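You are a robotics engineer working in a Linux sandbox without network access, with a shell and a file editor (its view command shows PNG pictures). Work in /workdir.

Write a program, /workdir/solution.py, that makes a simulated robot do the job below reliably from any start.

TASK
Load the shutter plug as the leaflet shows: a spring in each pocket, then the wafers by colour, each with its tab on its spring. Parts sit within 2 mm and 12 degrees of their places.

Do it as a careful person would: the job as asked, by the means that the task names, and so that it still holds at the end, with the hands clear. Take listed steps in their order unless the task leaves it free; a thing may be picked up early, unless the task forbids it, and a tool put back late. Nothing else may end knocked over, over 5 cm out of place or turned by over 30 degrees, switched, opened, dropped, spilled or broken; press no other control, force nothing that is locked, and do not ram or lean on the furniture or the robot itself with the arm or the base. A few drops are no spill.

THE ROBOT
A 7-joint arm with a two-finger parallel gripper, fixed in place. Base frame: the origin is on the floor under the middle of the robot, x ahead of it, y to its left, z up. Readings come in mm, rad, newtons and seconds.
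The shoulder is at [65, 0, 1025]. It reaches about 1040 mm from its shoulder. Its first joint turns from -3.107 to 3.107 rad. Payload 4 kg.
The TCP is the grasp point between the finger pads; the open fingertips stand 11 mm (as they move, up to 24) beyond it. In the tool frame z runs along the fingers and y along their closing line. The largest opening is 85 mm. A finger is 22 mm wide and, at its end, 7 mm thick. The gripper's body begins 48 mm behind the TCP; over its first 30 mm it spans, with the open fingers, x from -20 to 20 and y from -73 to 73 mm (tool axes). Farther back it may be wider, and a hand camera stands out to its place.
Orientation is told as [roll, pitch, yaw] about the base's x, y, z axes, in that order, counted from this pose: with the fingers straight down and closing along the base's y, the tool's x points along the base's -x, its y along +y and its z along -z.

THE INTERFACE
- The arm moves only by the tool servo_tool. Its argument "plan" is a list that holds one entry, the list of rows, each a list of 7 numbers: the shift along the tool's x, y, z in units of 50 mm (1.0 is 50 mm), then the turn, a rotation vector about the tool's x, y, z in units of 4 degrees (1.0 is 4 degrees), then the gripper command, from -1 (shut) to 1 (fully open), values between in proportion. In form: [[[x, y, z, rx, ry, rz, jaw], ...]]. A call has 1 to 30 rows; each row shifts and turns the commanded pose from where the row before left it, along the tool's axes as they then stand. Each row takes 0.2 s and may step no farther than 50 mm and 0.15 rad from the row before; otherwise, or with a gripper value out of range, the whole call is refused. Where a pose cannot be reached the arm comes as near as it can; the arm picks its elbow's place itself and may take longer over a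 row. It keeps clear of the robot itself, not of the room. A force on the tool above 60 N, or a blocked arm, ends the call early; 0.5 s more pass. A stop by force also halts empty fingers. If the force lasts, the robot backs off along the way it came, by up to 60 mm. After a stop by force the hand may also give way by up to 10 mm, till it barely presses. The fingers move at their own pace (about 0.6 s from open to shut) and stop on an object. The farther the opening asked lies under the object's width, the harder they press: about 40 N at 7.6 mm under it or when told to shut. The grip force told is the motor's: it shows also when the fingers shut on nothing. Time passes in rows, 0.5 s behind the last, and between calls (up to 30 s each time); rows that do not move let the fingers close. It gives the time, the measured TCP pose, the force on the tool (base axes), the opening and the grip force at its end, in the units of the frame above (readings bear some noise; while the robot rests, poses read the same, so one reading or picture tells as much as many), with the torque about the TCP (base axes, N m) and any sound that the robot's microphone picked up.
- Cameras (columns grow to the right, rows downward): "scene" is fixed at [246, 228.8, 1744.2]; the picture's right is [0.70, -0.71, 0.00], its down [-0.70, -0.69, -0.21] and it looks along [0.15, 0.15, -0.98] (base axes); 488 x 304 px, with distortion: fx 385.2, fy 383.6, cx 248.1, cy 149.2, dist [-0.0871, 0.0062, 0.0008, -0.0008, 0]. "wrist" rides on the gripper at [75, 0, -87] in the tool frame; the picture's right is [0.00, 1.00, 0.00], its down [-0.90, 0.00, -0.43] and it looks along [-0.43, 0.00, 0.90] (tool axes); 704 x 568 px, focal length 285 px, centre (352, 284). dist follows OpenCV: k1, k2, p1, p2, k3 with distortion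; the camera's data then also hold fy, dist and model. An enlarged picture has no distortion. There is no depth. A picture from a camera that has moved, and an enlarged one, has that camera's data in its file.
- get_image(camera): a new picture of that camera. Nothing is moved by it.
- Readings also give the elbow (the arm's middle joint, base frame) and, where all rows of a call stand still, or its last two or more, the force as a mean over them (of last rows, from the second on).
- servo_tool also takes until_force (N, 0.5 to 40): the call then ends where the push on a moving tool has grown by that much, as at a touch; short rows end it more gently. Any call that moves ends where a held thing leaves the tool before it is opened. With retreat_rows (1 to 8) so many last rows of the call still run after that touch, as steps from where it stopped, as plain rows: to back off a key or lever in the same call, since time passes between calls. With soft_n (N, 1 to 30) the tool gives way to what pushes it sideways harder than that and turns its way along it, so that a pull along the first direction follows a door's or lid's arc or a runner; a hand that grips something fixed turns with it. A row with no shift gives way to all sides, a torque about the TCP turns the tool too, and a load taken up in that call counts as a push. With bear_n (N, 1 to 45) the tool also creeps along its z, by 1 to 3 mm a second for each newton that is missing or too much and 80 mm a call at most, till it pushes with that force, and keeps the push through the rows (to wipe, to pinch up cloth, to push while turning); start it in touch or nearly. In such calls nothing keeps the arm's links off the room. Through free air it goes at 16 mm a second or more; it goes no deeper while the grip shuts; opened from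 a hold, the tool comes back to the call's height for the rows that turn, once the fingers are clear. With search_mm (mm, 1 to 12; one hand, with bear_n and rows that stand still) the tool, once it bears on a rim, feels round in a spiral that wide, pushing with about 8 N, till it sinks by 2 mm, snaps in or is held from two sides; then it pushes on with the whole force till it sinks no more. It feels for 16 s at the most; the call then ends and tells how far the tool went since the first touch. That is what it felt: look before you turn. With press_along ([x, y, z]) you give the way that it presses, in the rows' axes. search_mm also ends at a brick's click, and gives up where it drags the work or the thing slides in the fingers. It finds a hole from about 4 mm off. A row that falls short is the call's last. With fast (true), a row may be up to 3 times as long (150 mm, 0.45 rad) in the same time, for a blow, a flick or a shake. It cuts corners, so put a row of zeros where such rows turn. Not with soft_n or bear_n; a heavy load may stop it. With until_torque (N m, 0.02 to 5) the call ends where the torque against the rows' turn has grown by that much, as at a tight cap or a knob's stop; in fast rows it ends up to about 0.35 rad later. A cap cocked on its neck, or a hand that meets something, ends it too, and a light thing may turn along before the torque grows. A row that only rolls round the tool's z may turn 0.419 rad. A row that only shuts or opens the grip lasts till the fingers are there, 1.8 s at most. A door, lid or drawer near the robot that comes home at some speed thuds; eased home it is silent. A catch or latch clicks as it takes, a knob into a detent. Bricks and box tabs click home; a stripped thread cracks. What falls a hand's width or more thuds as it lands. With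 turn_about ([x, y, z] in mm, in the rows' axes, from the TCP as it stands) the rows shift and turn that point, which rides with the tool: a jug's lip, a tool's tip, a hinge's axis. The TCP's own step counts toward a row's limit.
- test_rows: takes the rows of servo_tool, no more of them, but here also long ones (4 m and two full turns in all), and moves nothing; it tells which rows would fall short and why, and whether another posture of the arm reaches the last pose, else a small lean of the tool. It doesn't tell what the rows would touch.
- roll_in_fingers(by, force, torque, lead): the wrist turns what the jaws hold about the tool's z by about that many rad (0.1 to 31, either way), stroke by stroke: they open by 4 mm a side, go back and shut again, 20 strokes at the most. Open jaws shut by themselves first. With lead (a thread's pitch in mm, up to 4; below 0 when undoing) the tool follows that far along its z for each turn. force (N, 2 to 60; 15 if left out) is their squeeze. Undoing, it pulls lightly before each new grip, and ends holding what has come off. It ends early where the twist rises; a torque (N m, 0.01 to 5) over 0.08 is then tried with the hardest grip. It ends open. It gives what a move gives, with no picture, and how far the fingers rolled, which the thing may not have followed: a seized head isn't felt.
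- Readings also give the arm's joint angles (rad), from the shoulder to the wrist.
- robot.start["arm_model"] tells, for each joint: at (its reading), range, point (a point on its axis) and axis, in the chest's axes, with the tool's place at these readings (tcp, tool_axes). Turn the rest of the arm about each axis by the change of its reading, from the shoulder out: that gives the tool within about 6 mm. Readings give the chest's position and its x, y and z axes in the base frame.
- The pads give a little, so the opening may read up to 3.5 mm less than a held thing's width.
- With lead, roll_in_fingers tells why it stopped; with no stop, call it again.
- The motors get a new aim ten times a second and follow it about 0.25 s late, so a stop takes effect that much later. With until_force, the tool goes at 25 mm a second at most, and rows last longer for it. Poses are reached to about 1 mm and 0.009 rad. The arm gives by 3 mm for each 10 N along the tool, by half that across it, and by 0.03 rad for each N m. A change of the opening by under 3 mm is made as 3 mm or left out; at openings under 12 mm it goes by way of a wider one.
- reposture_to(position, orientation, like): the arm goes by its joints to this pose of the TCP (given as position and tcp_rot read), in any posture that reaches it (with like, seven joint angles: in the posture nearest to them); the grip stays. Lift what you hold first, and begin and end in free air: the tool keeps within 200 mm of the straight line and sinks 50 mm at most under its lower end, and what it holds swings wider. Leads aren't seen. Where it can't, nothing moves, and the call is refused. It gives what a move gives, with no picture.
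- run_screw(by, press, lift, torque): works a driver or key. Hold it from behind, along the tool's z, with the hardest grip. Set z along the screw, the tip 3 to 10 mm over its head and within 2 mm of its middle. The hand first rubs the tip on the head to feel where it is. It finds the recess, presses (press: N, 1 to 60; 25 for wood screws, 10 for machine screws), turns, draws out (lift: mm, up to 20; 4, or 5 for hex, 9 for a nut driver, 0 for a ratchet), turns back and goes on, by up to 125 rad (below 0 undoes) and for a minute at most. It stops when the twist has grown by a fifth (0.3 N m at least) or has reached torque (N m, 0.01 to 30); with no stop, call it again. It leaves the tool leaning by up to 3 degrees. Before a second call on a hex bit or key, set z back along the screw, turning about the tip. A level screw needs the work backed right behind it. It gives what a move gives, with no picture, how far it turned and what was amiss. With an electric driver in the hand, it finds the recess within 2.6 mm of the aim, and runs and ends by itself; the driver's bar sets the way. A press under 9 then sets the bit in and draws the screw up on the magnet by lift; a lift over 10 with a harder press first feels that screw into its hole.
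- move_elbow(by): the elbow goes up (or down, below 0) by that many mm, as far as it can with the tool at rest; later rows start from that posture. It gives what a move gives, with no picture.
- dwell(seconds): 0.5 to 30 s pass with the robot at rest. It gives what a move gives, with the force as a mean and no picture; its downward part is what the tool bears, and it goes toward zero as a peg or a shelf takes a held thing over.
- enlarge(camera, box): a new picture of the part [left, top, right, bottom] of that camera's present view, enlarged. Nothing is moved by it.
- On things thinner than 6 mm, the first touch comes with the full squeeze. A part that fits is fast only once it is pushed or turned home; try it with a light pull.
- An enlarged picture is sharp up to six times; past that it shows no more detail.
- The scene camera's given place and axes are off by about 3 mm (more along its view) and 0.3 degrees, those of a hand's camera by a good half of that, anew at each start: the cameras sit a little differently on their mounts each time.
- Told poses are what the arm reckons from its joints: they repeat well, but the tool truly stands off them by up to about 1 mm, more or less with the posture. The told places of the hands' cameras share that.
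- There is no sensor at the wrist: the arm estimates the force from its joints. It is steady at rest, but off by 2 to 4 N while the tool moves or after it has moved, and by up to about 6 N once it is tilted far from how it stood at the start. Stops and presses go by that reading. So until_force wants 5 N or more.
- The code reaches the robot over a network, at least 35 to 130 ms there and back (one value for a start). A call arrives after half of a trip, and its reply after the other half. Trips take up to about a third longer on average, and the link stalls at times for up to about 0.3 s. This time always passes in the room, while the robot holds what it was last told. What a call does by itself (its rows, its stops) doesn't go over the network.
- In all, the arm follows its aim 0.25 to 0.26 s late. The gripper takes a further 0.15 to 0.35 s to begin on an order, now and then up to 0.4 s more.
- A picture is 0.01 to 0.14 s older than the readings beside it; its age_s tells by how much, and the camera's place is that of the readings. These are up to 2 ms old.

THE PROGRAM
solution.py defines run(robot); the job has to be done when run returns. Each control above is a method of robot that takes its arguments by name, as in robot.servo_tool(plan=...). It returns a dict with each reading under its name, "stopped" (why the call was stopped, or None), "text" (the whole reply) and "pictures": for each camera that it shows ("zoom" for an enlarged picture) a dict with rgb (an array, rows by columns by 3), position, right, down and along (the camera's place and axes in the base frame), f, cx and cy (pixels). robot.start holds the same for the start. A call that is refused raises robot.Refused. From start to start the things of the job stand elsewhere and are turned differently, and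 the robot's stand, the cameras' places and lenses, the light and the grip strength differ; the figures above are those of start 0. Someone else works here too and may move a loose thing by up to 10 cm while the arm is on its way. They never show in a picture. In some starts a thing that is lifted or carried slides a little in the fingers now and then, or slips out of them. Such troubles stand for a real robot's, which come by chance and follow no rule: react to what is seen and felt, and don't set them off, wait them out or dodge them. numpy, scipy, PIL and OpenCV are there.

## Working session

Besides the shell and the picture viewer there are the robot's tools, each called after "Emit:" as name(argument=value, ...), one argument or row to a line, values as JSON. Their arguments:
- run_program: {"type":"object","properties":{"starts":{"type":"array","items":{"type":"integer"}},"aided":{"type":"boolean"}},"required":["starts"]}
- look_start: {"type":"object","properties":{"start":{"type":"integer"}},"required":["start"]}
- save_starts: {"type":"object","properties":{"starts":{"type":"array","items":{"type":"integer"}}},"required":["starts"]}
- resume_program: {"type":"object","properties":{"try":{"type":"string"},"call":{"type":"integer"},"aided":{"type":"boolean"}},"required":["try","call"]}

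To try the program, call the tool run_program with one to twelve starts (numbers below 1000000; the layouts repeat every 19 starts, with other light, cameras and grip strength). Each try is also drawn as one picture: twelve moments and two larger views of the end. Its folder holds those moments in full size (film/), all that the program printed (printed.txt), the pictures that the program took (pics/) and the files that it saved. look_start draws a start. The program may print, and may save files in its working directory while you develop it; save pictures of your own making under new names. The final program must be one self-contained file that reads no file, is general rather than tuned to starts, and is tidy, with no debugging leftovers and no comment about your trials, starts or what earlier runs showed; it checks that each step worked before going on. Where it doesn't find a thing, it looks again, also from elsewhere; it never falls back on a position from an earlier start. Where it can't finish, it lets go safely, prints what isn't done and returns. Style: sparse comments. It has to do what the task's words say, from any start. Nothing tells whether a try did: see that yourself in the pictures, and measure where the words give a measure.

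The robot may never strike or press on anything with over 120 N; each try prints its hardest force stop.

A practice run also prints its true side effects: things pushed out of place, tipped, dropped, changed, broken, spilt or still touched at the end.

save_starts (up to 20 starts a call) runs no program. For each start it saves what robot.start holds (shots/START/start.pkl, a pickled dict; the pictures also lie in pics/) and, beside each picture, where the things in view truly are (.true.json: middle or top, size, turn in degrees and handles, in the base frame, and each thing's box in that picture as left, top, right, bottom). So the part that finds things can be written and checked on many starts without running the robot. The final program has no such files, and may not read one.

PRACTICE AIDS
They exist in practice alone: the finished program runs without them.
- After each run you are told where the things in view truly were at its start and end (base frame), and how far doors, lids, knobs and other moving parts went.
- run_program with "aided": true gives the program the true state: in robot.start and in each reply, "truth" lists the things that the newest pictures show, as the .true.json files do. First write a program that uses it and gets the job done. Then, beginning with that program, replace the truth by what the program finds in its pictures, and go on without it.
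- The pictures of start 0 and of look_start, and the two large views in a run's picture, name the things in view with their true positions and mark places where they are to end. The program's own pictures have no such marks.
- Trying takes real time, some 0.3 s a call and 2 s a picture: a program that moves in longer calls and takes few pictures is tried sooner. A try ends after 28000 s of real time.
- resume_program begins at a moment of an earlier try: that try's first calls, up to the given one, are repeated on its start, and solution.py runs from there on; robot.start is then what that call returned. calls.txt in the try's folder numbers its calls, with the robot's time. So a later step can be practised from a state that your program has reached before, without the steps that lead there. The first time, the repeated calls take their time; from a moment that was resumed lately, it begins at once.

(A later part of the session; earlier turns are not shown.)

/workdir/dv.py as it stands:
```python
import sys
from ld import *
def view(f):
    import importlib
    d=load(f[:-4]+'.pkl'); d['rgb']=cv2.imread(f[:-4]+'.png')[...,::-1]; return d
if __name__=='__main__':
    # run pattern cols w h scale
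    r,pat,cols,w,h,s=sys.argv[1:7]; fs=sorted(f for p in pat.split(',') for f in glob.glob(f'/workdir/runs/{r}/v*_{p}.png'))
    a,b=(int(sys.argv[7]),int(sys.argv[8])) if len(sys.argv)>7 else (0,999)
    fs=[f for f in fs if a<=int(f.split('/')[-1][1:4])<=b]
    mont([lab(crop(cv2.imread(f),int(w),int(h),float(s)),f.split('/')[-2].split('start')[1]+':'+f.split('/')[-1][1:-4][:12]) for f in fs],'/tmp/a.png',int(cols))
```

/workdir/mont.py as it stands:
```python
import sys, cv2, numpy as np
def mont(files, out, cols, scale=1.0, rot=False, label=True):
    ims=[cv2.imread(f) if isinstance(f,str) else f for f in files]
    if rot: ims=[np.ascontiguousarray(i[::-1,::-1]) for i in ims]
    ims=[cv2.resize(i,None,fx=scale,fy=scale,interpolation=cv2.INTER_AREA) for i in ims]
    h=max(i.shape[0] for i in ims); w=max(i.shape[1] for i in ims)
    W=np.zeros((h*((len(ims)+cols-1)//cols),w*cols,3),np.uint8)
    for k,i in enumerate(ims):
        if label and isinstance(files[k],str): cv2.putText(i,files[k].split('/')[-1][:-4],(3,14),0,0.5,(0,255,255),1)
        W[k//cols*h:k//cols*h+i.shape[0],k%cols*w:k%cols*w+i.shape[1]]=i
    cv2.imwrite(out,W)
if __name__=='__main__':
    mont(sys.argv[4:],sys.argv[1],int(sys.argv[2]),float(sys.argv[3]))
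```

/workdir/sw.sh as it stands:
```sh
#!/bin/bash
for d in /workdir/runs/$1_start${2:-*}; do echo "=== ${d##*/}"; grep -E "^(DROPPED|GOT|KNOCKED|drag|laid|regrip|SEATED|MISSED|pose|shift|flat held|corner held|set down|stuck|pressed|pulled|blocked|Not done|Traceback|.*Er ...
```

```bash
cd /workdir && ./sw.sh 039 107 170; tail -40 runs/039_start107/log.txt | cut -c1-220; ./sw.sh 039 113 170;
```

```text
=== 039_start107
release [-16.57   6.79   5.67] [3.2, 0.3, 3.6]
release [-3.26  7.11  5.11] [1.3, -1.0, -0.4]
release [9.58 7.19 5.05] [0.4, -0.9, 3.7]
release [-9.97 -7.29  4.28] [0.3, 0.8, 2.0]
release [ 3.51 -7.1   5.4 ] [-0.9, 0.4, 1.9]
release [16.08 -7.48  5.2 ] [-1.4, 0.2, 1.8]
release [-16.98   0.04   2.19] 2.27
stuck 3.17
pressed 0.17
SEATED 0 353.5
DROPPED 1 brass [ 9.16  0.62 21.58] 388.5
MISSED dropped on purpose [532.2 347.2 834.5] 0.0 [0.74, 0.85, 0.22, 1.25, -0.19, 1.05, -0.33]
pose [  0.12 -11.17  21.72] [-0.22 -0.    0.98] 0.76 1647 steel
shift -25.97 [ 2.34 -3.39 25.37] 13.86 -221.51 0
drag 0.05 45 0 [-0.01 -1.    0.  ]
MISSED the fingers have no room at the wafer [ 461.8  283.9 1043.9] 13.9 [0.65, 0.44, 0.07, 1.29, -0.03, 1.40, 0.20]
pose [ -0.53 -11.45  23.14] [ 0.19 -0.   -0.98] 0.76 1516 steel
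shift -23.80 [ 3.53 -2.13 23.78] 13.93 134.85 0
drag 0.05 225 0 [-0.01 -1.    0.  ]
MISSED the fingers have no room at the wafer [ 462.3  283.9 1043.7] 13.9 [0.66, 0.44, 0.09, 1.29, -0.03, 1.40, 0.21]
pose [ -0.53 -11.71  22.25] [ 0.15 -0.19 -0.97] 0.76 1657 steel
shift -24.39 [ 4.78 -3.76 24.72] 14.32 132.40 0
drag 0.09 330 0 [ 0.25 -0.97  0.  ]
MISSED the fingers have no room at the wafer [ 462.4  283.9 1043.7] 13.9 [0.7, 0.44, 0.14, 1.28, -0.06, 1.41, 0.23]
pose [  0.05 -11.83  22.26] [ 0.21  0.02 -0.98] 0.76 1627 steel
shift -24.59 [ 4.89 -3.61 24.66] 13.90 134.45 0
drag 0.59 90 0 [ 0.7  -0.71  0.  ]
MISSED the fingers have no room at the wafer [ 462.   283.7 1043.8] 13.9 [0.69, 0.44, 0.13, 1.29, -0.05, 1.40, 0.22]
pose [  0.24 -11.7   21.54] [ 0.21 -0.12 -0.97] 0.75 1558 steel
shift -24.52 [ 2.07 -0.76 25.4 ] 14.22 134.58 0
drag 0.51 180 0 [ 0.7  -0.71  0.  ]
MISSED the fingers have no room at the wafer [ 462.   283.9 1043.7] 13.9 [0.71, 0.44, 0.16, 1.29, -0.07, 1.40, 0.23]
pose [ -0.51 -11.43  22.2 ] [ 0.16 -0.18 -0.97] 0.76 1498 steel
shift -24.37 [ 6.17 -5.19 24.77] 14.19 132.43 0
drag 0.59 270 0 [-0.71 -0.7   0.  ]
MISSED the fingers have no room at the wafer [ 461.9  284.2 1044. ] 13.9 [0.70, 0.44, 0.15, 1.28, -0.06, 1.41, 0.23]
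pose [ -0.74 -10.89  22.55] [-0.21  0.03  0.98] 0.77 1465 steel
shift -24.93 [ 4.31 -4.29 24.53] 13.92 -215.45 0
drag 0.01 135 0 [-0.01 -1.    0.  ]
MISSED the fingers have no room at the wafer [ 462.2  284.2 1044.3] 13.9 [0.72, 0.44, 0.18, 1.29, -0.07, 1.41, 0.24]
pose [ -0.04 -11.5   22.11] [-0.18  0.01  0.98] 0.77 1517 steel
shift -25.24 [ 0.77 -2.09 24.96] 13.98 -223.30 0
drag 0.28 0 0 [-0.71 -0.7   0.  ]
MISSED the fingers have no room at the wafer [ 462.1  283.4 1043.7] 13.9 [0.73, 0.44, 0.20, 1.29, -0.09, 1.41, 0.25]
pose [ -0.91 -11.77  22.32] [-0.16 -0.16  0.97] 0.75 1557 steel
shift -25.75 [ 4.46 -4.1  24.77] 14.12 -214.79 0
drag 0.52 180 0 [ 0.7  -0.71  0.  ]
MISSED the fingers have no room at the wafer [ 462.   283.9 1043.8] 13.9 [0.75, 0.44, 0.23, 1.29, -0.10, 1.41, 0.26]
pose [  0.1  -11.6   21.05] [-0.18  0.14 -0.97] 0.75 1444 steel
shift -17.18 [-8.31 -8.66 16.56] 21.78 45.50 1
drag 0.50 0 0 [ 0.7  -0.71  0.  ]
MISSED the fingers have no room at the wafer [ 462.   284.1 1043.7] 13.9 [0.75, 0.44, 0.23, 1.29, -0.09, 1.40, 0.26]
pose [ -0.41 -11.53  22.47] [-0.14 -0.01  0.99] 0.74 1556 steel
shift -24.65 [ 9.88 -6.88 24.59] 14.05 -210.09 0
drag 0.46 270 0 [ 0.7  -0.71  0.  ]
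MISSED the fingers have no room at the wafer [ 462.2  283.6 1044. ] 13.9 [0.76, 0.45, 0.24, 1.29, -0.10, 1.41, 0.26]
pose [ -0.46 -11.64  21.94] [ 0.17 -0.16 -0.97] 0.76 1498 steel
shift -24.42 [ 2.05 -0.83 25.03] 14.38 132.74 0
drag 0.06 330 0 [ 0.25 -0.97  0.  ]
MISSED the fingers have no room at the wafer [ 462.9  283.8 1043.9] 13.9 [0.75, 0.44, 0.23, 1.29, -0.10, 1.41, 0.27]
pose [  0.28 -11.4   21.92] [-0.16 -0.06  0.98] 0.76 1449 steel
shift -25.67 [ 2.2  -3.47 25.15] 14.04 -224.60 0
drag 0.08 225 8 [-0.01 -1.    0.  ]
MISSED the fingers have no room at the wafer [ 462.2  283.4 1043.8] 13.9 [0.78, 0.44, 0.27, 1.29, -0.11, 1.41, 0.27]
Not done (too many attempts failed). Counted from the blue end, springs [] and wafers [2, 3, 4, 5, 6] are not in.
real time 417.24
slot 0 1.4951594 1.5528451
slot 1 0.104614854 0.36307862
slot 2 0.06761346 0.35588056
slot 3 0.07542823 0.33806732
slot 4 0.19461113 0.3506842
slot 5 0.21785325 0.3743408
tabs [('copper', True), None, None, None, None, None]
      [v125_three t=575.6]
      [v126_three t=577.4]
      [v127_three t=579.3]
pose [ -0.46 -11.64  21.94] [ 0.17 -0.16 -0.97] 0.7693424252902274 1498 steel
      [v128_over t=584.0]
shift -24.425020868775846 [ 2.05 -0.83 25.03] 14.382226588221073 132.74014447235473 0
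drag 0.06502443888363098 330 0 [ 0.25 -0.97  0.  ]
Trying again: the fingers have no room at the wafer
MISSED the fingers have no room at the wafer [ 462.9  283.8 1043.9] 13.9 [0.756, 0.449, 0.239, 1.29, -0.108, 1.415, 0.271]
      [v129_missed t=586.1]
      [v130_tile t=588.2]
spot [-144.1  -472.64  -28.  ]
      [v131_slots t=590.5]
slid -0.20000000000000284 [-0.24  0.23 -0.02] 0.963855421686747
slot 0 1.5022585 1.5487413
slot 1 0.12941325 0.36408535
slot 2 0.06921243 0.3581599
slot 3 0.088881604 0.34589753
slot 4 0.18961409 0.355835
slot 5 0.20823395 0.4116535
tabs [('copper', True), None, None, None, None, None]
      [v132_three t=592.0]
      [v133_three t=593.7]
      [v134_three t=595.6]
pose [  0.28 -11.4   21.92] [-0.16 -0.06  0.98] 0.7631288053748244 1449 steel
      [v135_over t=600.3]
shift -25.679161246584727 [ 2.2  -3.47 25.15] 14.048030254112714 -224.6048912036844 0
drag 0.0857281199744748 225 8 [-0.01 -1.    0.  ]
Trying again: the fingers have no room at the wafer
MISSED the fingers have no room at the wafer [ 462.2  283.4 1043.8] 13.9 [0.78, 0.447, 0.272, 1.295, -0.117, 1.412, 0.278]
Not done (too many attempts failed). Counted from the blue end, springs [] and wafers [2, 3, 4, 5, 6] are not in.
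      [v136_missed t=602.5]
real time 417.24021005630493
=== 039_start113
release [-16.07   7.56   5.39] [-0.9, -0.5, 0.5]
release [-3.15  6.84  4.59] [-1.6, 0.1, 1.6]
release [9.78 7.59 5.1 ] [0.0, 0.7, 2.8]
release [-10.06  -7.18   5.61] [-1.0, -1.3, 2.5]
release [ 3.2  -7.08  5.36] [-2.2, -2.6, 0.3]
set down [ 0.19  1.79 -0.06]
release [15.66 -7.11  5.1 ] [-2.3, 0.0, 1.6]
release [-16.9    0.06   1.21] 1.23
pressed 0.03
SEATED 0 402.5
DROPPED 1 brass [-12.98  -0.37  22.84] 432.8
MISSED dropped on purpose [446.  502.3 835. ] 0.0 [1.07, 0.97, 0.38, 1.01, -0.34, 1.20, 0.06]
pose [ -0.59 -11.17  22.19] [0.23 0.04 0.97] 0.74 1459 steel
shift -26.57 [-2.64  3.14 26.72] 13.85 -36.94 0
drag 0.39 180 0 [-0.71 -0.7   0.  ]
MISSED the fingers have no room at the wafer [ 391.   429.2 1044.4] 13.9 [1.14, 0.58, 0.45, 1.09, -0.24, 1.50, 0.04]
pose [  2.69 -16.17  17.78] [ 0.92 -0.21 -0.32] 0.70 1399 steel
release [-9.98  0.26  2.26] 2.43
pressed 0.63
SEATED 1 529.1
release [-2.48  0.    1.01] 1.33
pressed -0.06
SEATED 2 586.3
DROPPED 3 steel [ 35.25 -21.39  28.86] 620.9
MISSED dropped on purpose [463.4 456.5 841.1] 0.0 [1.14, 0.95, 0.65, 1.15, -0.55, 1.20, -0.37]
pose [-10.23   0.35  43.02] [0.18 0.32 0.93] 0.82 2365 steel
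pose [21.11 -2.77 38.04] [-0.93  0.26  0.25] 0.69 552 steel
pose [  3.59 -13.12  11.81] [-0.87  0.13 -0.47] 0.79 178 steel
shift -31.02 [ 2.8  -2.86 37.5 ] 7.85 -224.53 2
drag 0.51 0 0 [-0.71 -0.7   0.  ]
MISSED the fingers have no room at the wafer [ 391.7  428.6 1044.8] 13.9 [1.19, 0.60, 0.57, 1.08, -0.31, 1.53, 0.10]
pose [ 20.84 -29.25  10.3 ] [-0.19 -0.07 -0.98] 0.86 798 steel
shift 2.83 [-5.18 -3.11 -2.22] 17.86 37.66 1
flat held 6.3 [0.16 1.44 2.14] tilt 94.28 -6.22
MISSED the fingers do not hold the wafer [446.5 458.6 774. ] 15.8 [0.78, 0.96, -0.17, 1.23, 0.17, 0.94, 2.81]
pose [-10.55   0.51  43.  ] [0.23 0.35 0.91] 0.83 2246 steel
pose [21.13 -2.72 38.49] [-0.94  0.24  0.24] 0.69 511 steel
pose [ 20.55 -29.08  11.46] [-0.19 -0.15 -0.97] 0.86 818 steel
shift 3.98 [-7.   -4.04 -3.26] 17.03 38.21 1
flat held 13.9 [ 0.33 -0.17  0.13] tilt 100.00 -8.83
set down [0.34 0.44 3.02]
pose [  -8.21 -102.18    1.94] [ 0.08  0.02 -1.  ] 0.98 777 steel
shift 2.22 [ 4.19 -4.41 -1.48] 14.16 124.04 0
flat held 13.9 [-0.43 -0.11 -0.25] tilt 88.92 -6.00
set down [0.31 0.17 0.14]
pose [  -0.1  -104.05    1.74] [ 0.08  0.01 -1.  ] 0.98 1069 steel
shift 2.26 [ 2.13 -0.69 -1.54] 14.16 135.39 0
flat held 13.9 [-0.14 -0.2  -0.1 ] tilt 89.28 -2.55
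laid [ 0.14 -0.14  0.5 ] 13.9
regrip [-1.06 -0.13 -0.41] 13.9
set down [ 0.41 -0.21 -1.38]
pose [ -12.67 -103.98    2.07] [ 0.09 -0.01  1.  ] 0.98 631 steel
shift 2.12 [-3.6   4.91 -1.54] 14.15 -44.18 0
flat held 13.9 [-0.32  0.99 -0.02] tilt 90.73 -6.96
set down [ 0.29  0.18 -0.05]
pose [  -2.21 -101.25    1.77] [-0.08  0.02  1.  ] 0.98 1081 steel
shift 1.99 [ 5.15 -6.21 -1.44] 14.16 -223.09 0
flat held 13.9 [-0.21  0.2  -0.16] tilt 88.78 -7.89
set down [ 0.15 -0.41 -0.06]
pose [   0.58 -101.47    2.2 ] [-0.08  0.02  1.  ] 0.98 1109 steel
shift 2.08 [ 0.81 -2.09 -1.56] 14.17 -221.99 0
flat held 13.9 [-0.04  0.23 -0.47] tilt 88.68 -2.03
laid [-0.21  0.17  0.7 ] 13.9
regrip [-1.9   0.34 -0.94] 13.9
set down [ 0.55 -0.31 -0.55]
pose [   0.21 -100.84   12.33] [0.12 0.99 0.01] 0.92 102 steel
release [3.07 0.21 2.14] 1.53
pressed 0.23
SEATED 3 1216.9
DROPPED 4 copper [240.42 -80.76  29.72] 1254.7
MISSED dropped on purpose [571.9 267.  842.7] 0.0 [0.45, 0.81, -0.03, 1.29, 0.03, 1.02, 0.98]
pose [ 305.28 -137.97    1.27] [ 0.02  0.01 -1.  ] 0.95 841 copper
shift 2.16 [ 1.27 -3.93 -1.19] 14.19 93.73 0
flat held 13.9 [-0.44 -0.23  0.15] tilt 89.55 -4.42
laid [0.45 0.53 0.59] 13.9
regrip [-0.95  0.39 -0.46] 13.9
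set down [ 0.63 -0.37 -0.09]
pose [  -1.12 -104.19   11.25] [ 0.03  1.   -0.03] 0.99 488 copper
release [10.04 -0.55  1.63] 2.03
pressed 1.03
SEATED 4 1439.6
pose [47.38 23.75 11.96] [-0.23 -0.96  0.16] 0.57 423 steel
pose [-8.06 -0.26 42.62] [-0.91  0.16  0.39] 0.78 239 steel
pose [-45.84  24.97  10.35] [-0.14 -0.95 -0.29] 0.70 544 steel
pose [-45.42  24.74  10.3 ] [-0.23 -0.94 -0.26] 0.69 543 steel
pose [48.07 24.29 10.7 ] [-0.24 -0.93  0.28] 0.69 546 steel
pose [-46.39 -23.88  10.67] [-0.51 -0.82 -0.26] 0.59 234 steel
pose [47.04 22.46 10.41] [ 0.5   0.82 -0.29] 0.73 477 steel
pose [13.14 -8.14 24.64] [-0.86 -0.5  -0.09] 0.68 67 steel
pose [-45.18  20.56  10.34] [0.29 0.91 0.3 ] 0.66 493 steel
Not done (no brass wafer was found). Counted from the blue end, springs [] and wafers [6] are not in.
real time 1191.47
```

```bash
cd /workdir && ./sw.sh 039 109 170; ./sw.sh 039 114 170
```

```text
=== 039_start109
release [-16.51   7.25   4.91] [-1.1, 1.1, 1.3]
release [-2.94  6.85  5.51] [-0.3, 3.0, 1.1]
release [9.69 7.58 5.47] [0.8, 0.3, 2.9]
release [-10.1   -7.37   4.73] [-0.7, -1.0, 2.6]
release [ 3.35 -7.31  5.41] [-0.8, -0.3, 2.0]
flat held 3.9 [0.62 1.36 0.48]
set down [0.13 0.37 0.64]
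corner held 3.9
set down [-0.84  1.18 -0.05]
release [16.68 -7.65  4.6 ] [-1.4, 0.0, 3.8]
release [-15.94  -0.03   2.19] 2.01
pressed 0.61
SEATED 0 431.3
DROPPED 1 brass [  12.73 -122.35   20.93] 463.0
MISSED dropped on purpose [383.1 253.7 834.4] 0.0 [0.10, 0.70, -0.84, 1.91, 0.70, 0.84, 0.50]
pose [   9.67 -139.14   20.68] [-0.02 -0.03 -1.  ] 0.99 1295 brass
shift 2.35 [ 9.47  3.25 -1.13] 11.40 16.73 0
flat held 11.2 [ 0.    0.53 -0.12] tilt 91.50 10.15
set down [ 1.11 -0.24  0.4 ]
pose [ -59.25 -102.48    1.25] [ 0.08 -0.04 -1.  ] 0.96 1022 brass
shift 2.04 [ 3.53 -2.14 -1.27] 14.18 134.63 0
flat held 14.0 [0.16 0.13 0.52] tilt 91.89 -4.05
laid [ 0.18 -0.22  0.46] 14.0
regrip [-1.4  -0.2  -0.12] 14.0
set down [0.66 0.13 0.24]
pose [ -59.83 -103.87   11.45] [0.03 1.   0.02] 0.99 533 brass
shift 12.0 [ 2.78  2.88 -1.14] 2.48 -133.95 2
flat held 2.1 [ 0.22  0.42 -4.68] tilt -1.16 -3.53
set down [1.02 0.52 0.61]
pose [ -61.01 -101.99   11.28] [-0.02  1.   -0.04] 0.99 538 brass
release [-10.07   0.26   1.  ] 1.21
stuck 3.31
stuck 3.71
stuck 3.31
pressed 4.71
pulled 2.1 -0.38
set down [ 0.47  0.18 -2.18]
SEATED 1 820.0
pose [ -60.93 -114.09    1.86] [-0.02 -0.06  1.  ] 0.96 787 brass
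shift 2.24 [-3.16 -2.52 -1.62] 15.13 30.76 0
MISSED stopped in row 2: the held thing left the tool; the commanded pose is now the measured one [331.8 313.4 766.1] 8.1 [0.67, 0.70, -0.25, 1.95, 0.33, 0.52, 2.52
pose [ -59.02 -114.37    1.29] [-0.06 -0.04  1.  ] 0.96 522 brass
shift 2.23 [-3.27 -2.37 -1.26] 15.14 28.10 0
MISSED stopped in row 2: the held thing left the tool; the commanded pose is now the measured one [334.  312.6 765.9] 6.5 [0.71, 0.69, -0.19, 1.95, 0.26, 0.51, 2.53
pose [ -56.95 -114.23    1.28] [-0.06 -0.02  1.  ] 0.95 506 brass
shift 1.69 [-3.76 -1.7  -1.26] 14.17 38.45 0
flat held 14.0 [ 0.21 -0.09  0.72] tilt 90.74 -3.52
laid [ 0.32 -0.68  2.26] 9.9
regrip [-0.61  0.17  0.25] 14.0
set down [ 1.32 -0.16 -0.09]
pose [-117.69 -100.49   11.42] [-0.03  1.    0.02] 0.99 501 brass
release [-9.69  0.83  2.02] 1.61
stuck 4.21
stuck 3.81
stuck 3.71
pressed 3.91
pulled 2.1 0.01
set down [ 0.59 -0.05 -1.78]
SEATED 1 1135.7
pose [  6.48 -15.7   18.23] [-0.21 -0.98 -0.05] 0.47 90 steel
pose [ -61.47 -102.81   11.29] [0.02 1.   0.04] 0.99 517 brass
release [-10.55  -0.3    2.29] 2.31
stuck 3.81
stuck 3.81
stuck 3.81
pressed 4.01
pulled 2.1 0.21
set down [ 0.61  0.77 -1.88]
SEATED 1 1265.5
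pose [  5.17 -16.44  19.36] [-0.2   0.98 -0.04] 0.47 94 steel
pose [ -61.05 -102.16   11.75] [0.39 0.92 0.04] 0.98 480 brass
shift 12.0 [ 4.29 -4.2  -1.1 ] 2.81 135.52 2
flat held 2.1 [ 0.05 -0.06 -4.35] tilt 22.79 -5.86
set down [0.12 0.84 0.56]
pose [ -99.38 -164.43    1.38] [ 0.05 -0.04  1.  ] 0.96 509 brass
shift 2.48 [-2.13 -0.7  -1.39] 14.21 44.89 0
flat held 14.0 [0.02 0.53 0.52] tilt 92.35 -1.63
laid [0.73 0.63 0.66] 14.0
regrip [-1.12  0.42  0.11] 14.0
set down [0.58 0.32 0.47]
pose [ -99.62 -150.22   11.23] [0.   1.   0.02] 0.99 487 brass
release [-9.49  0.36  1.72] 2.11
pressed 0.01
SEATED 1 1495.4
release [-2.89 -0.44  2.4 ] 2.01
pressed 0.01
SEATED 2 1555.6
DROPPED 3 steel [-9.72 -6.56 29.89] 1589.9
MISSED dropped on purpose [449.  351.4 841.9] 0.0 [0.66, 0.71, -0.11, 1.51, 0.09, 0.92, 0.90]
pose [-10.96   0.55  44.06] [0.18 0.32 0.93] 0.84 2928 steel
pose [20.89 -3.   37.75] [-0.93  0.23  0.28] 0.71 730 steel
pose [  6.18 -13.59  18.7 ] [ 0.27 -0.96  0.03] 0.52 94 steel
pose [ 20.64 -39.57   6.21] [-0.14 -0.51  0.85] 0.83 431 steel
shift 3.33 [-7.11 -7.05 -6.07] 14.33 47.66 0
flat held 14.3 [ 0.54 -0.15  0.72] tilt 120.76 -9.93
set down [ 0.05 -0.03 -0.7 ]
pose [ -62.64 -101.58    2.16] [-0.08  0.01  1.  ] 0.98 1122 steel
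shift 1.99 [ 3.86 -4.7  -1.55] 14.15 -221.05 0
flat held 14.0 [ 0.96 -0.13  0.04] tilt 89.25 -6.92
set down [-0.14  0.3   0.62]
pose [ -60.92 -101.43    1.88] [-0.09  0.02  1.  ] 0.98 1072 steel
shift 1.99 [ 2.15 -3.52 -1.54] 14.15 -224.50 0
flat held 14.0 [0.23 0.12 0.31] tilt 88.95 -4.18
laid [ 0.36 -0.29  0.55] 14.0
regrip [-0.72 -0.24  0.4 ] 14.0
set down [ 0.41 -0.03  1.05]
pose [ -60.19 -101.08   12.33] [0.13 0.99 0.02] 0.91 110 steel
release [3.66 0.63 2.16] 2.51
pressed -0.08
SEATED 3 1886.5
DROPPED 4 copper [-15.67  -1.77  28.9 ] 1924.2
MISSED dropped on purpose [448.1 358.8 841.7] 0.0 [0.67, 0.72, -0.11, 1.49, 0.10, 0.92, 1.00]
pose [-10.75   0.68  43.65] [0.21 0.29 0.93] 0.86 3175 steel
pose [12.32  1.24 44.21] [ 0.24  0.28 -0.93] 0.74 782 steel
pose [  8.69 -15.95  23.12] [-0.94  0.23 -0.26] 0.61 67 steel
pose [  5.06 -16.2   17.11] [ 0.23 -0.97 -0.06] 0.48 86 steel
pose [-78.91 -41.49   1.45] [-0.04 -0.01 -1.  ] 0.97 866 copper
shift 1.99 [-3.54  2.12 -1.29] 14.19 -45.17 0
flat held 14.0 [-0.12  0.33  0.27] tilt 90.43 -4.42
laid [0.45 0.58 0.56] 14.0
regrip [-0.62 -0.12  0.41] 14.0
set down [ 0.69 -0.36  0.85]
pose [ -59.56 -104.58   11.49] [ 0.02  1.   -0.03] 0.99 512 copper
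release [ 9.57 -0.23  0.28] 1.21
pressed 0.11
SEATED 4 2105.1
release [16.36  1.06  2.12] 2.21
pressed 0.71
SEATED 5 2173.0
real time 1296.04
=== 039_start114
release [-15.89   6.95   5.4 ] [-0.5, 2.7, 0.5]
release [-3.34  7.41  5.3 ] [0.8, -0.4, -0.6]
release [9.55 7.28 4.19] [-0.7, 0.7, -0.9]
release [-10.02  -6.73   5.03] [-1.9, 0.4, -0.7]
release [ 3.16 -7.55  5.13] [-1.8, -0.7, -2.0]
release [16.56 -7.34  4.92] [-0.8, -0.7, -1.6]
release [-16.21   0.29   1.21] 1.29
pressed 0.29
SEATED 0 371.6
DROPPED 1 brass [169.76  -8.09  21.79] 408.6
MISSED dropped on purpose [571.  299.6 835.8] 0.0 [0.83, 0.91, 0.63, 1.24, -0.54, 1.14, 0.32]
pose [169.26  -8.73  29.42] [0.21 0.98 0.04] 0.96 573 brass
shift 12.0 [ 3.53  1.88 -1.09] 2.91 -151.86 2
flat held 2.0 [ 0.35  0.39 -3.59] tilt -12.18 -4.76
set down [ 1.92 -0.73 -0.28]
pose [ 18.9  -92.02   7.16] [-0.99  0.16 -0.06] 0.99 218 brass
shift 12.0 [ 2.82 -2.84 -4.62] 2.76 -224.94 2
flat held 2.0 [ 0.87  0.48 -2.68] tilt 80.65 -3.94
set down [-0.42  0.27 -0.04]
pose [  3.03 -92.66  11.19] [-0.01  1.    0.03] 0.99 433 brass
release [-9.51  0.3   1.67] 1.99
stuck 2.99
stuck 3.09
stuck 3.09
pressed 4.29
pulled 2.0 -0.90
set down [ 0.85  0.48 -2.6 ]
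SEATED 1 660.1
pose [  1.89 -79.5    1.2 ] [-0.07 -0.02  1.  ] 0.96 602 brass
shift 1.60 [ 3.51  2.16 -1.17] 14.17 -134.35 0
flat held 14.0 [-0.13  0.15 -0.1 ] tilt 90.83 -4.18
laid [-0.12  0.08 -0.2 ] 14.0
regrip [-1.01  0.41 -0.55] 14.0
set down [-0.01  0.48 -0.59]
pose [  -0.12 -143.57   10.89] [ 0.03  1.   -0.02] 0.99 540 brass
shift 12.0 [ 2.83  2.83 -1.14] 2.46 -135.09 2
flat held 2.0 [ 0.24  0.64 -4.54] tilt -1.77 -3.82
set down [0.14 0.35 0.05]
pose [   1.57 -142.79   10.57] [-0.02  1.    0.06] 0.99 523 brass
release [-9.84 -0.23  1.55] 2.29
pressed 0.19
SEATED 1 875.5
release [-3.62  0.03  2.83] 2.19
pressed -0.20
SEATED 2 932.2
DROPPED 3 steel [-0.5  -2.2  19.35] 970.0
MISSED dropped on purpose [454.3 421.5 832.9] 0.0 [1.17, 0.90, 0.70, 1.31, -0.6, 1.12, 0.38]
pose [-9.79  1.87 45.41] [-0.23 -0.02 -0.97] 0.82 2459 steel
pose [20.68 -2.68 38.74] [-0.94  0.24  0.26] 0.69 535 steel
pose [-11.47  44.26   2.14] [-0.08 -0.   -1.  ] 0.96 578 steel
shift 2.03 [ 9.85  2.11 -1.34] 15.76 19.18 1
flat held 6.8 [1.49 0.51 0.83] tilt 90.67 9.99
MISSED the fingers do not hold the wafer [493.  467.6 766.5] 16.5 [0.65, 1.09, -0.41, 1.03, 0.40, 1.08, 2.43]
pose [-10.69   1.54  44.01] [-0.28 -0.03 -0.96] 0.83 2524 steel
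pose [20.77 -3.   38.19] [-0.93  0.25  0.27] 0.70 577 steel
pose [-11.15  44.17   2.32] [-0.07 -0.06 -1.  ] 0.97 975 steel
shift 2.42 [12.    1.01 -1.19] 13.05 9.42 0
flat held 9.5 [1.02 1.04 0.31] tilt 93.10 12.49
MISSED the fingers do not hold the wafer [494.6 466.5 766.5] 19.2 [0.67, 1.08, -0.34, 1.03, 0.34, 1.07, 2.29]
pose [-10.8    1.57  44.66] [-0.29 -0.04 -0.96] 0.83 2467 steel
pose [20.66 -2.92 38.61] [-0.93  0.26  0.27] 0.69 578 steel
pose [-11.76  44.04   1.8 ] [-0.06 -0.02 -1.  ] 0.98 955 steel
shift 1.97 [12.    0.96 -1.09] 13.04 9.11 0
flat held 9.2 [0.33 0.73 0.71] tilt 90.98 11.75
MISSED the fingers do not hold the wafer [493.5 466.6 766.4] 19.5 [0.68, 1.08, -0.32, 1.03, 0.32, 1.07, 2.29]
pose [-11.02   1.68  45.18] [-0.2  -0.   -0.98] 0.83 2458 steel
pose [20.28 -2.66 39.19] [-0.91  0.28  0.3 ] 0.69 589 steel
pose [-12.23  43.45   2.18] [-0.05 -0.04 -1.  ] 0.97 1079 steel
shift 2.33 [ 9.82  2.04 -1.19] 13.57 15.74 0
flat held 3.5 [0.51 0.07 0.53] tilt 92.20 10.20
MISSED the fingers do not hold the wafer [490.8 466.9 766.4] 14.0 [0.68, 1.07, -0.34, 1.04, 0.34, 1.06, 2.39]
pose [-10.74   1.5   44.7 ] [-0.29 -0.02 -0.96] 0.83 2488 steel
pose [20.73 -3.05 38.56] [-0.93  0.25  0.26] 0.70 576 steel
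pose [-13.49  43.66   2.32] [-0.06 -0.05 -1.  ] 0.97 1058 steel
shift 0.95 [11.97  0.88  0.26] 11.40 2.43 0
flat held 10.8 [-0.27  0.12 -2.15] tilt 92.97 11.57
set down [0.21 0.24 0.16]
pose [ -0.02 -92.78   1.42] [-0.1  -0.01 -1.  ] 0.97 1045 steel
shift 1.64 [-2.13  0.69 -1.38] 14.13 -44.63 0
flat held 14.0 [ 0.1   0.94 -0.2 ] tilt 90.41 -2.50
laid [-0.32 -0.14 -0.21] 14.0
regrip [-1.39  0.29 -0.94] 14.0
set down [-0.56  1.08 -0.66]
pose [-12.92 -91.11   1.09] [-0.08  0.01 -1.  ] 0.97 576 steel
shift 1.57 [-2.13  0.69 -1.06] 14.17 -44.82 0
flat held 14.0 [ 0.91  0.17 -0.2 ] tilt 89.26 -1.62
laid [-0.46  0.42 -0.11] 14.0
regrip [-2.15  0.71 -1.19] 14.0
set down [ 0.5   0.39 -1.37]
pose [ -0.28 -91.21  11.7 ] [0.13 0.99 0.02] 0.94 102 steel
release [ 3.   -0.29  1.81] 1.89
pressed 0.69
SEATED 3 1523.2
DROPPED 4 copper [ 31.   -24.19  20.51] 1558.5
MISSED dropped on purpose [461.  384.5 833.2] 0.0 [1.15, 0.87, 0.73, 1.41, -0.61, 1.08, 0.31]
pose [-10.06   0.95  44.34] [0.33 0.02 0.95] 0.83 2536 steel
pose [20.73 -2.81 38.04] [-0.93  0.27  0.26] 0.70 533 steel
pose [ 60.81 -68.61   1.11] [0.09 0.   1.  ] 0.96 516 copper
shift 1.69 [ 0.86  2.07 -1.14] 14.14 -85.91 0
flat held 14.0 [ 0.45  0.69 -0.3 ] tilt 89.98 -2.65
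laid [ 0.02  0.54 -0.01] 14.0
regrip [-1.31  0.65 -0.84] 14.0
set down [ 0.6  -0.66  0.05]
pose [   1.48 -100.17   11.3 ] [-0.03  1.    0.02] 0.98 456 copper
shift 12.0 [ 1.41  1.42 -1.12] 2.45 225.09 2
flat held 2.0 [ 0.09  0.75 -3.15] tilt -1.40 -3.47
set down [0.65 0.91 0.47]
pose [  -0.39 -102.03   11.2 ] [-0.01  1.    0.03] 0.99 499 copper
release [9.45 0.48 2.29] 1.79
pressed 0.09
SEATED 4 1814.1
release [15.96  0.24  2.09] 1.69
pressed 0.79
SEATED 5 1875.4
real time 1205.37
```

```bash
cd /workdir && grep -nE "^(release|stuck|pulled|pressed|SEATED|tabs|slot [0-5] [-0-9.]+ [-0-9.]+ \[)|_(wheld|wrel|wcheck|slots) " runs/039_start109/log.txt | sed -n 8,70p | cut -c1-150; cat ld.py
```

```text
167:tabs [None, None, None, None, None, None]
186:      [v047_wheld t=402.1]
188:slot 0 0 0 [-16.23  -0.03  16.79]
194:release [-15.94  -0.03   2.19] 2.0153365623889385
195:      [v048_wrel t=415.7]
196:      [v049_wcheck t=419.7]
204:pressed 0.6153365623888476
205:SEATED 0 431.3
206:      [v050_slots t=433.0]
214:tabs [('copper', True), None, None, None, None, None]
232:      [v055_slots t=476.8]
240:tabs [('copper', True), None, None, None, None, None]
319:      [v078_wheld t=727.5]
321:slot 1 0 0 [-10.14   0.05  17.5 ]
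327:release [-10.07   0.26   1.  ] 1.2159365596928637
328:      [v079_wrel t=743.9]
329:      [v080_wcheck t=747.7]
336:stuck 3.3163565538678768
338:stuck 3.716356553867854
340:stuck 3.3163565538678768
341:pressed 4.715972558795897
354:pulled 2.1 -0.38402744120412535
366:SEATED 1 820.0
367:      [v084_slots t=822.3]
375:tabs [('copper', True), None, None, None, None, None]
396:      [v092_slots t=868.2]
404:tabs [('copper', True), None, None, None, None, None]
424:      [v100_slots t=910.1]
432:tabs [('copper', True), None, None, None, None, None]
472:      [v113_wheld t=1047.9]
474:slot 1 0 0 [-9.83  0.02 17.72]
480:release [-9.69  0.83  2.02] 1.6161165550279293
481:      [v114_wrel t=1059.0]
482:      [v115_wcheck t=1062.7]
488:stuck 4.216224552012932
491:stuck 3.816896529613132
493:stuck 3.716692537076028
494:pressed 3.916356548107956
507:pulled 2.1 0.015432562260912164
518:SEATED 1 1135.7
519:      [v119_slots t=1137.9]
527:tabs [('copper', True), None, None, None, None, None]
539:      [v126_wheld t=1175.5]
541:slot 1 0 0 [-9.7   0.34 17.29]
547:release [-10.55  -0.3    2.29] 2.3155285621328403
548:      [v127_wrel t=1189.2]
549:      [v128_wcheck t=1193.2]
556:stuck 3.815552561740901
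558:stuck 3.8156365611879437
560:stuck 3.815552561740901
561:pressed 4.015444562307948
574:pulled 2.1 0.21574456033283695
586:SEATED 1 1265.5
587:      [v132_slots t=1267.8]
595:tabs [('copper', True), None, None, None, None, None]
658:      [v153_wheld t=1464.8]
660:slot 1 0 0 [-9.56  0.71 17.62]
666:release [-9.49  0.36  1.72] 2.1153845623728103
667:      [v154_wrel t=1481.2]
668:      [v155_wcheck t=1485.0]
675:pressed 0.0153845623729012
676:SEATED 1 1495.4
677:      [v156_slots t=1497.2]
import pickle, glob, numpy as np, cv2, json
from mont import mont
def load(f): return pickle.load(open(f,'rb'))
def bgr(f): 
    p=load(f) if isinstance(f,str) else f
    return np.ascontiguousarray(p['rgb'][...,::-1])
def lab(im,t): im=im.copy(); cv2.putText(im,str(t),(3,16),0,0.55,(0,255,255),1); return im
def crop(im,w,h,s=1,du=0,dv=0):
    H,W=im.shape[:2]; return cv2.resize(im[H//2+dv-h//2:H//2+dv+h//2,W//2+du-w//2:W//2+du+w//2],None,fx=s,fy=s,interpolation=cv2.INTER_CUBIC)
def runs(*n): return sorted([d for k in n for d in glob.glob(f'/workdir/runs/{k:03d}_start*')],key=lambda d:int(d.split('start')[-1]))
```

```bash
cd /workdir && python3 dv.py 039_start109 wheld,wrel,wcheck,slots 5 360 300 1 55 160
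```

```text
(no output)
```

View /tmp/a.png

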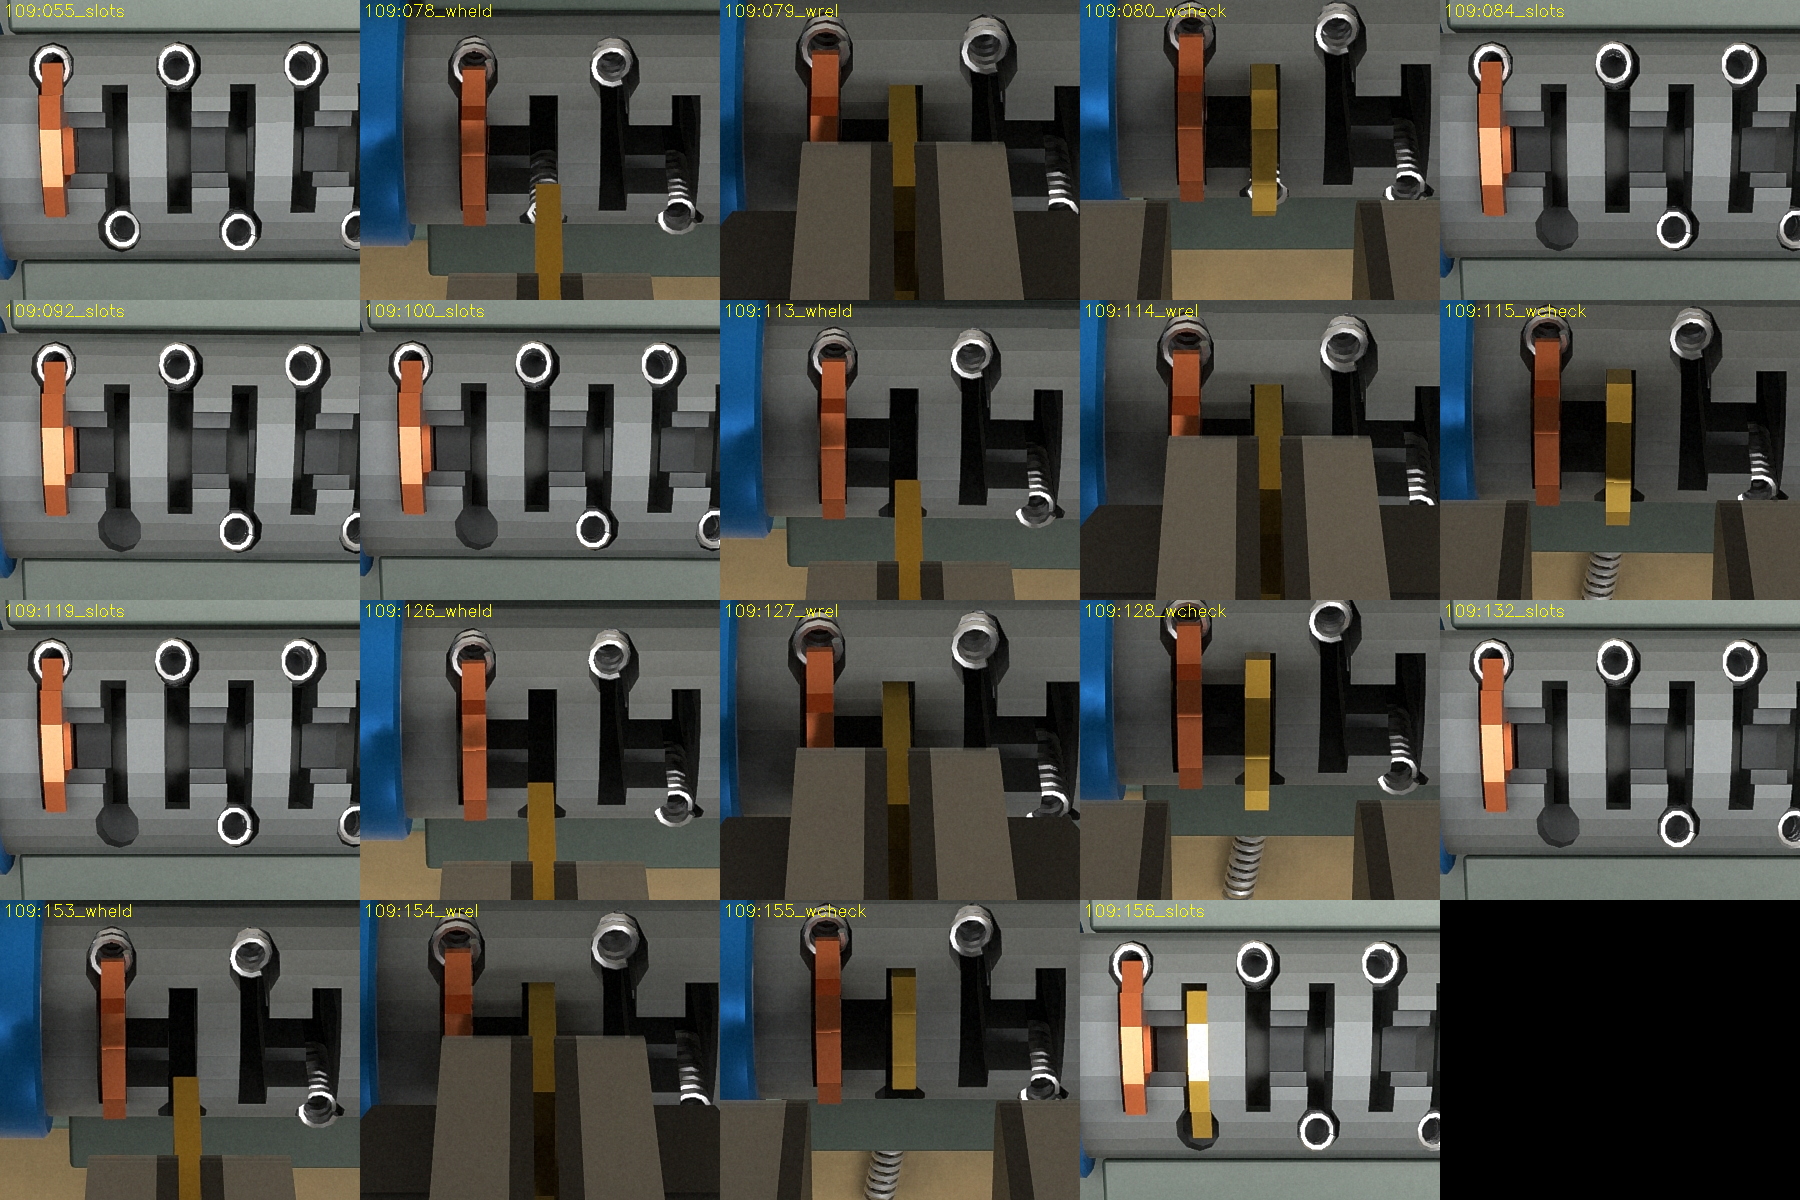

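```bash
cd /workdir && python3 dv.py 039_start109 three 6 150 130 2 55 152
```

```text
(no output)
```

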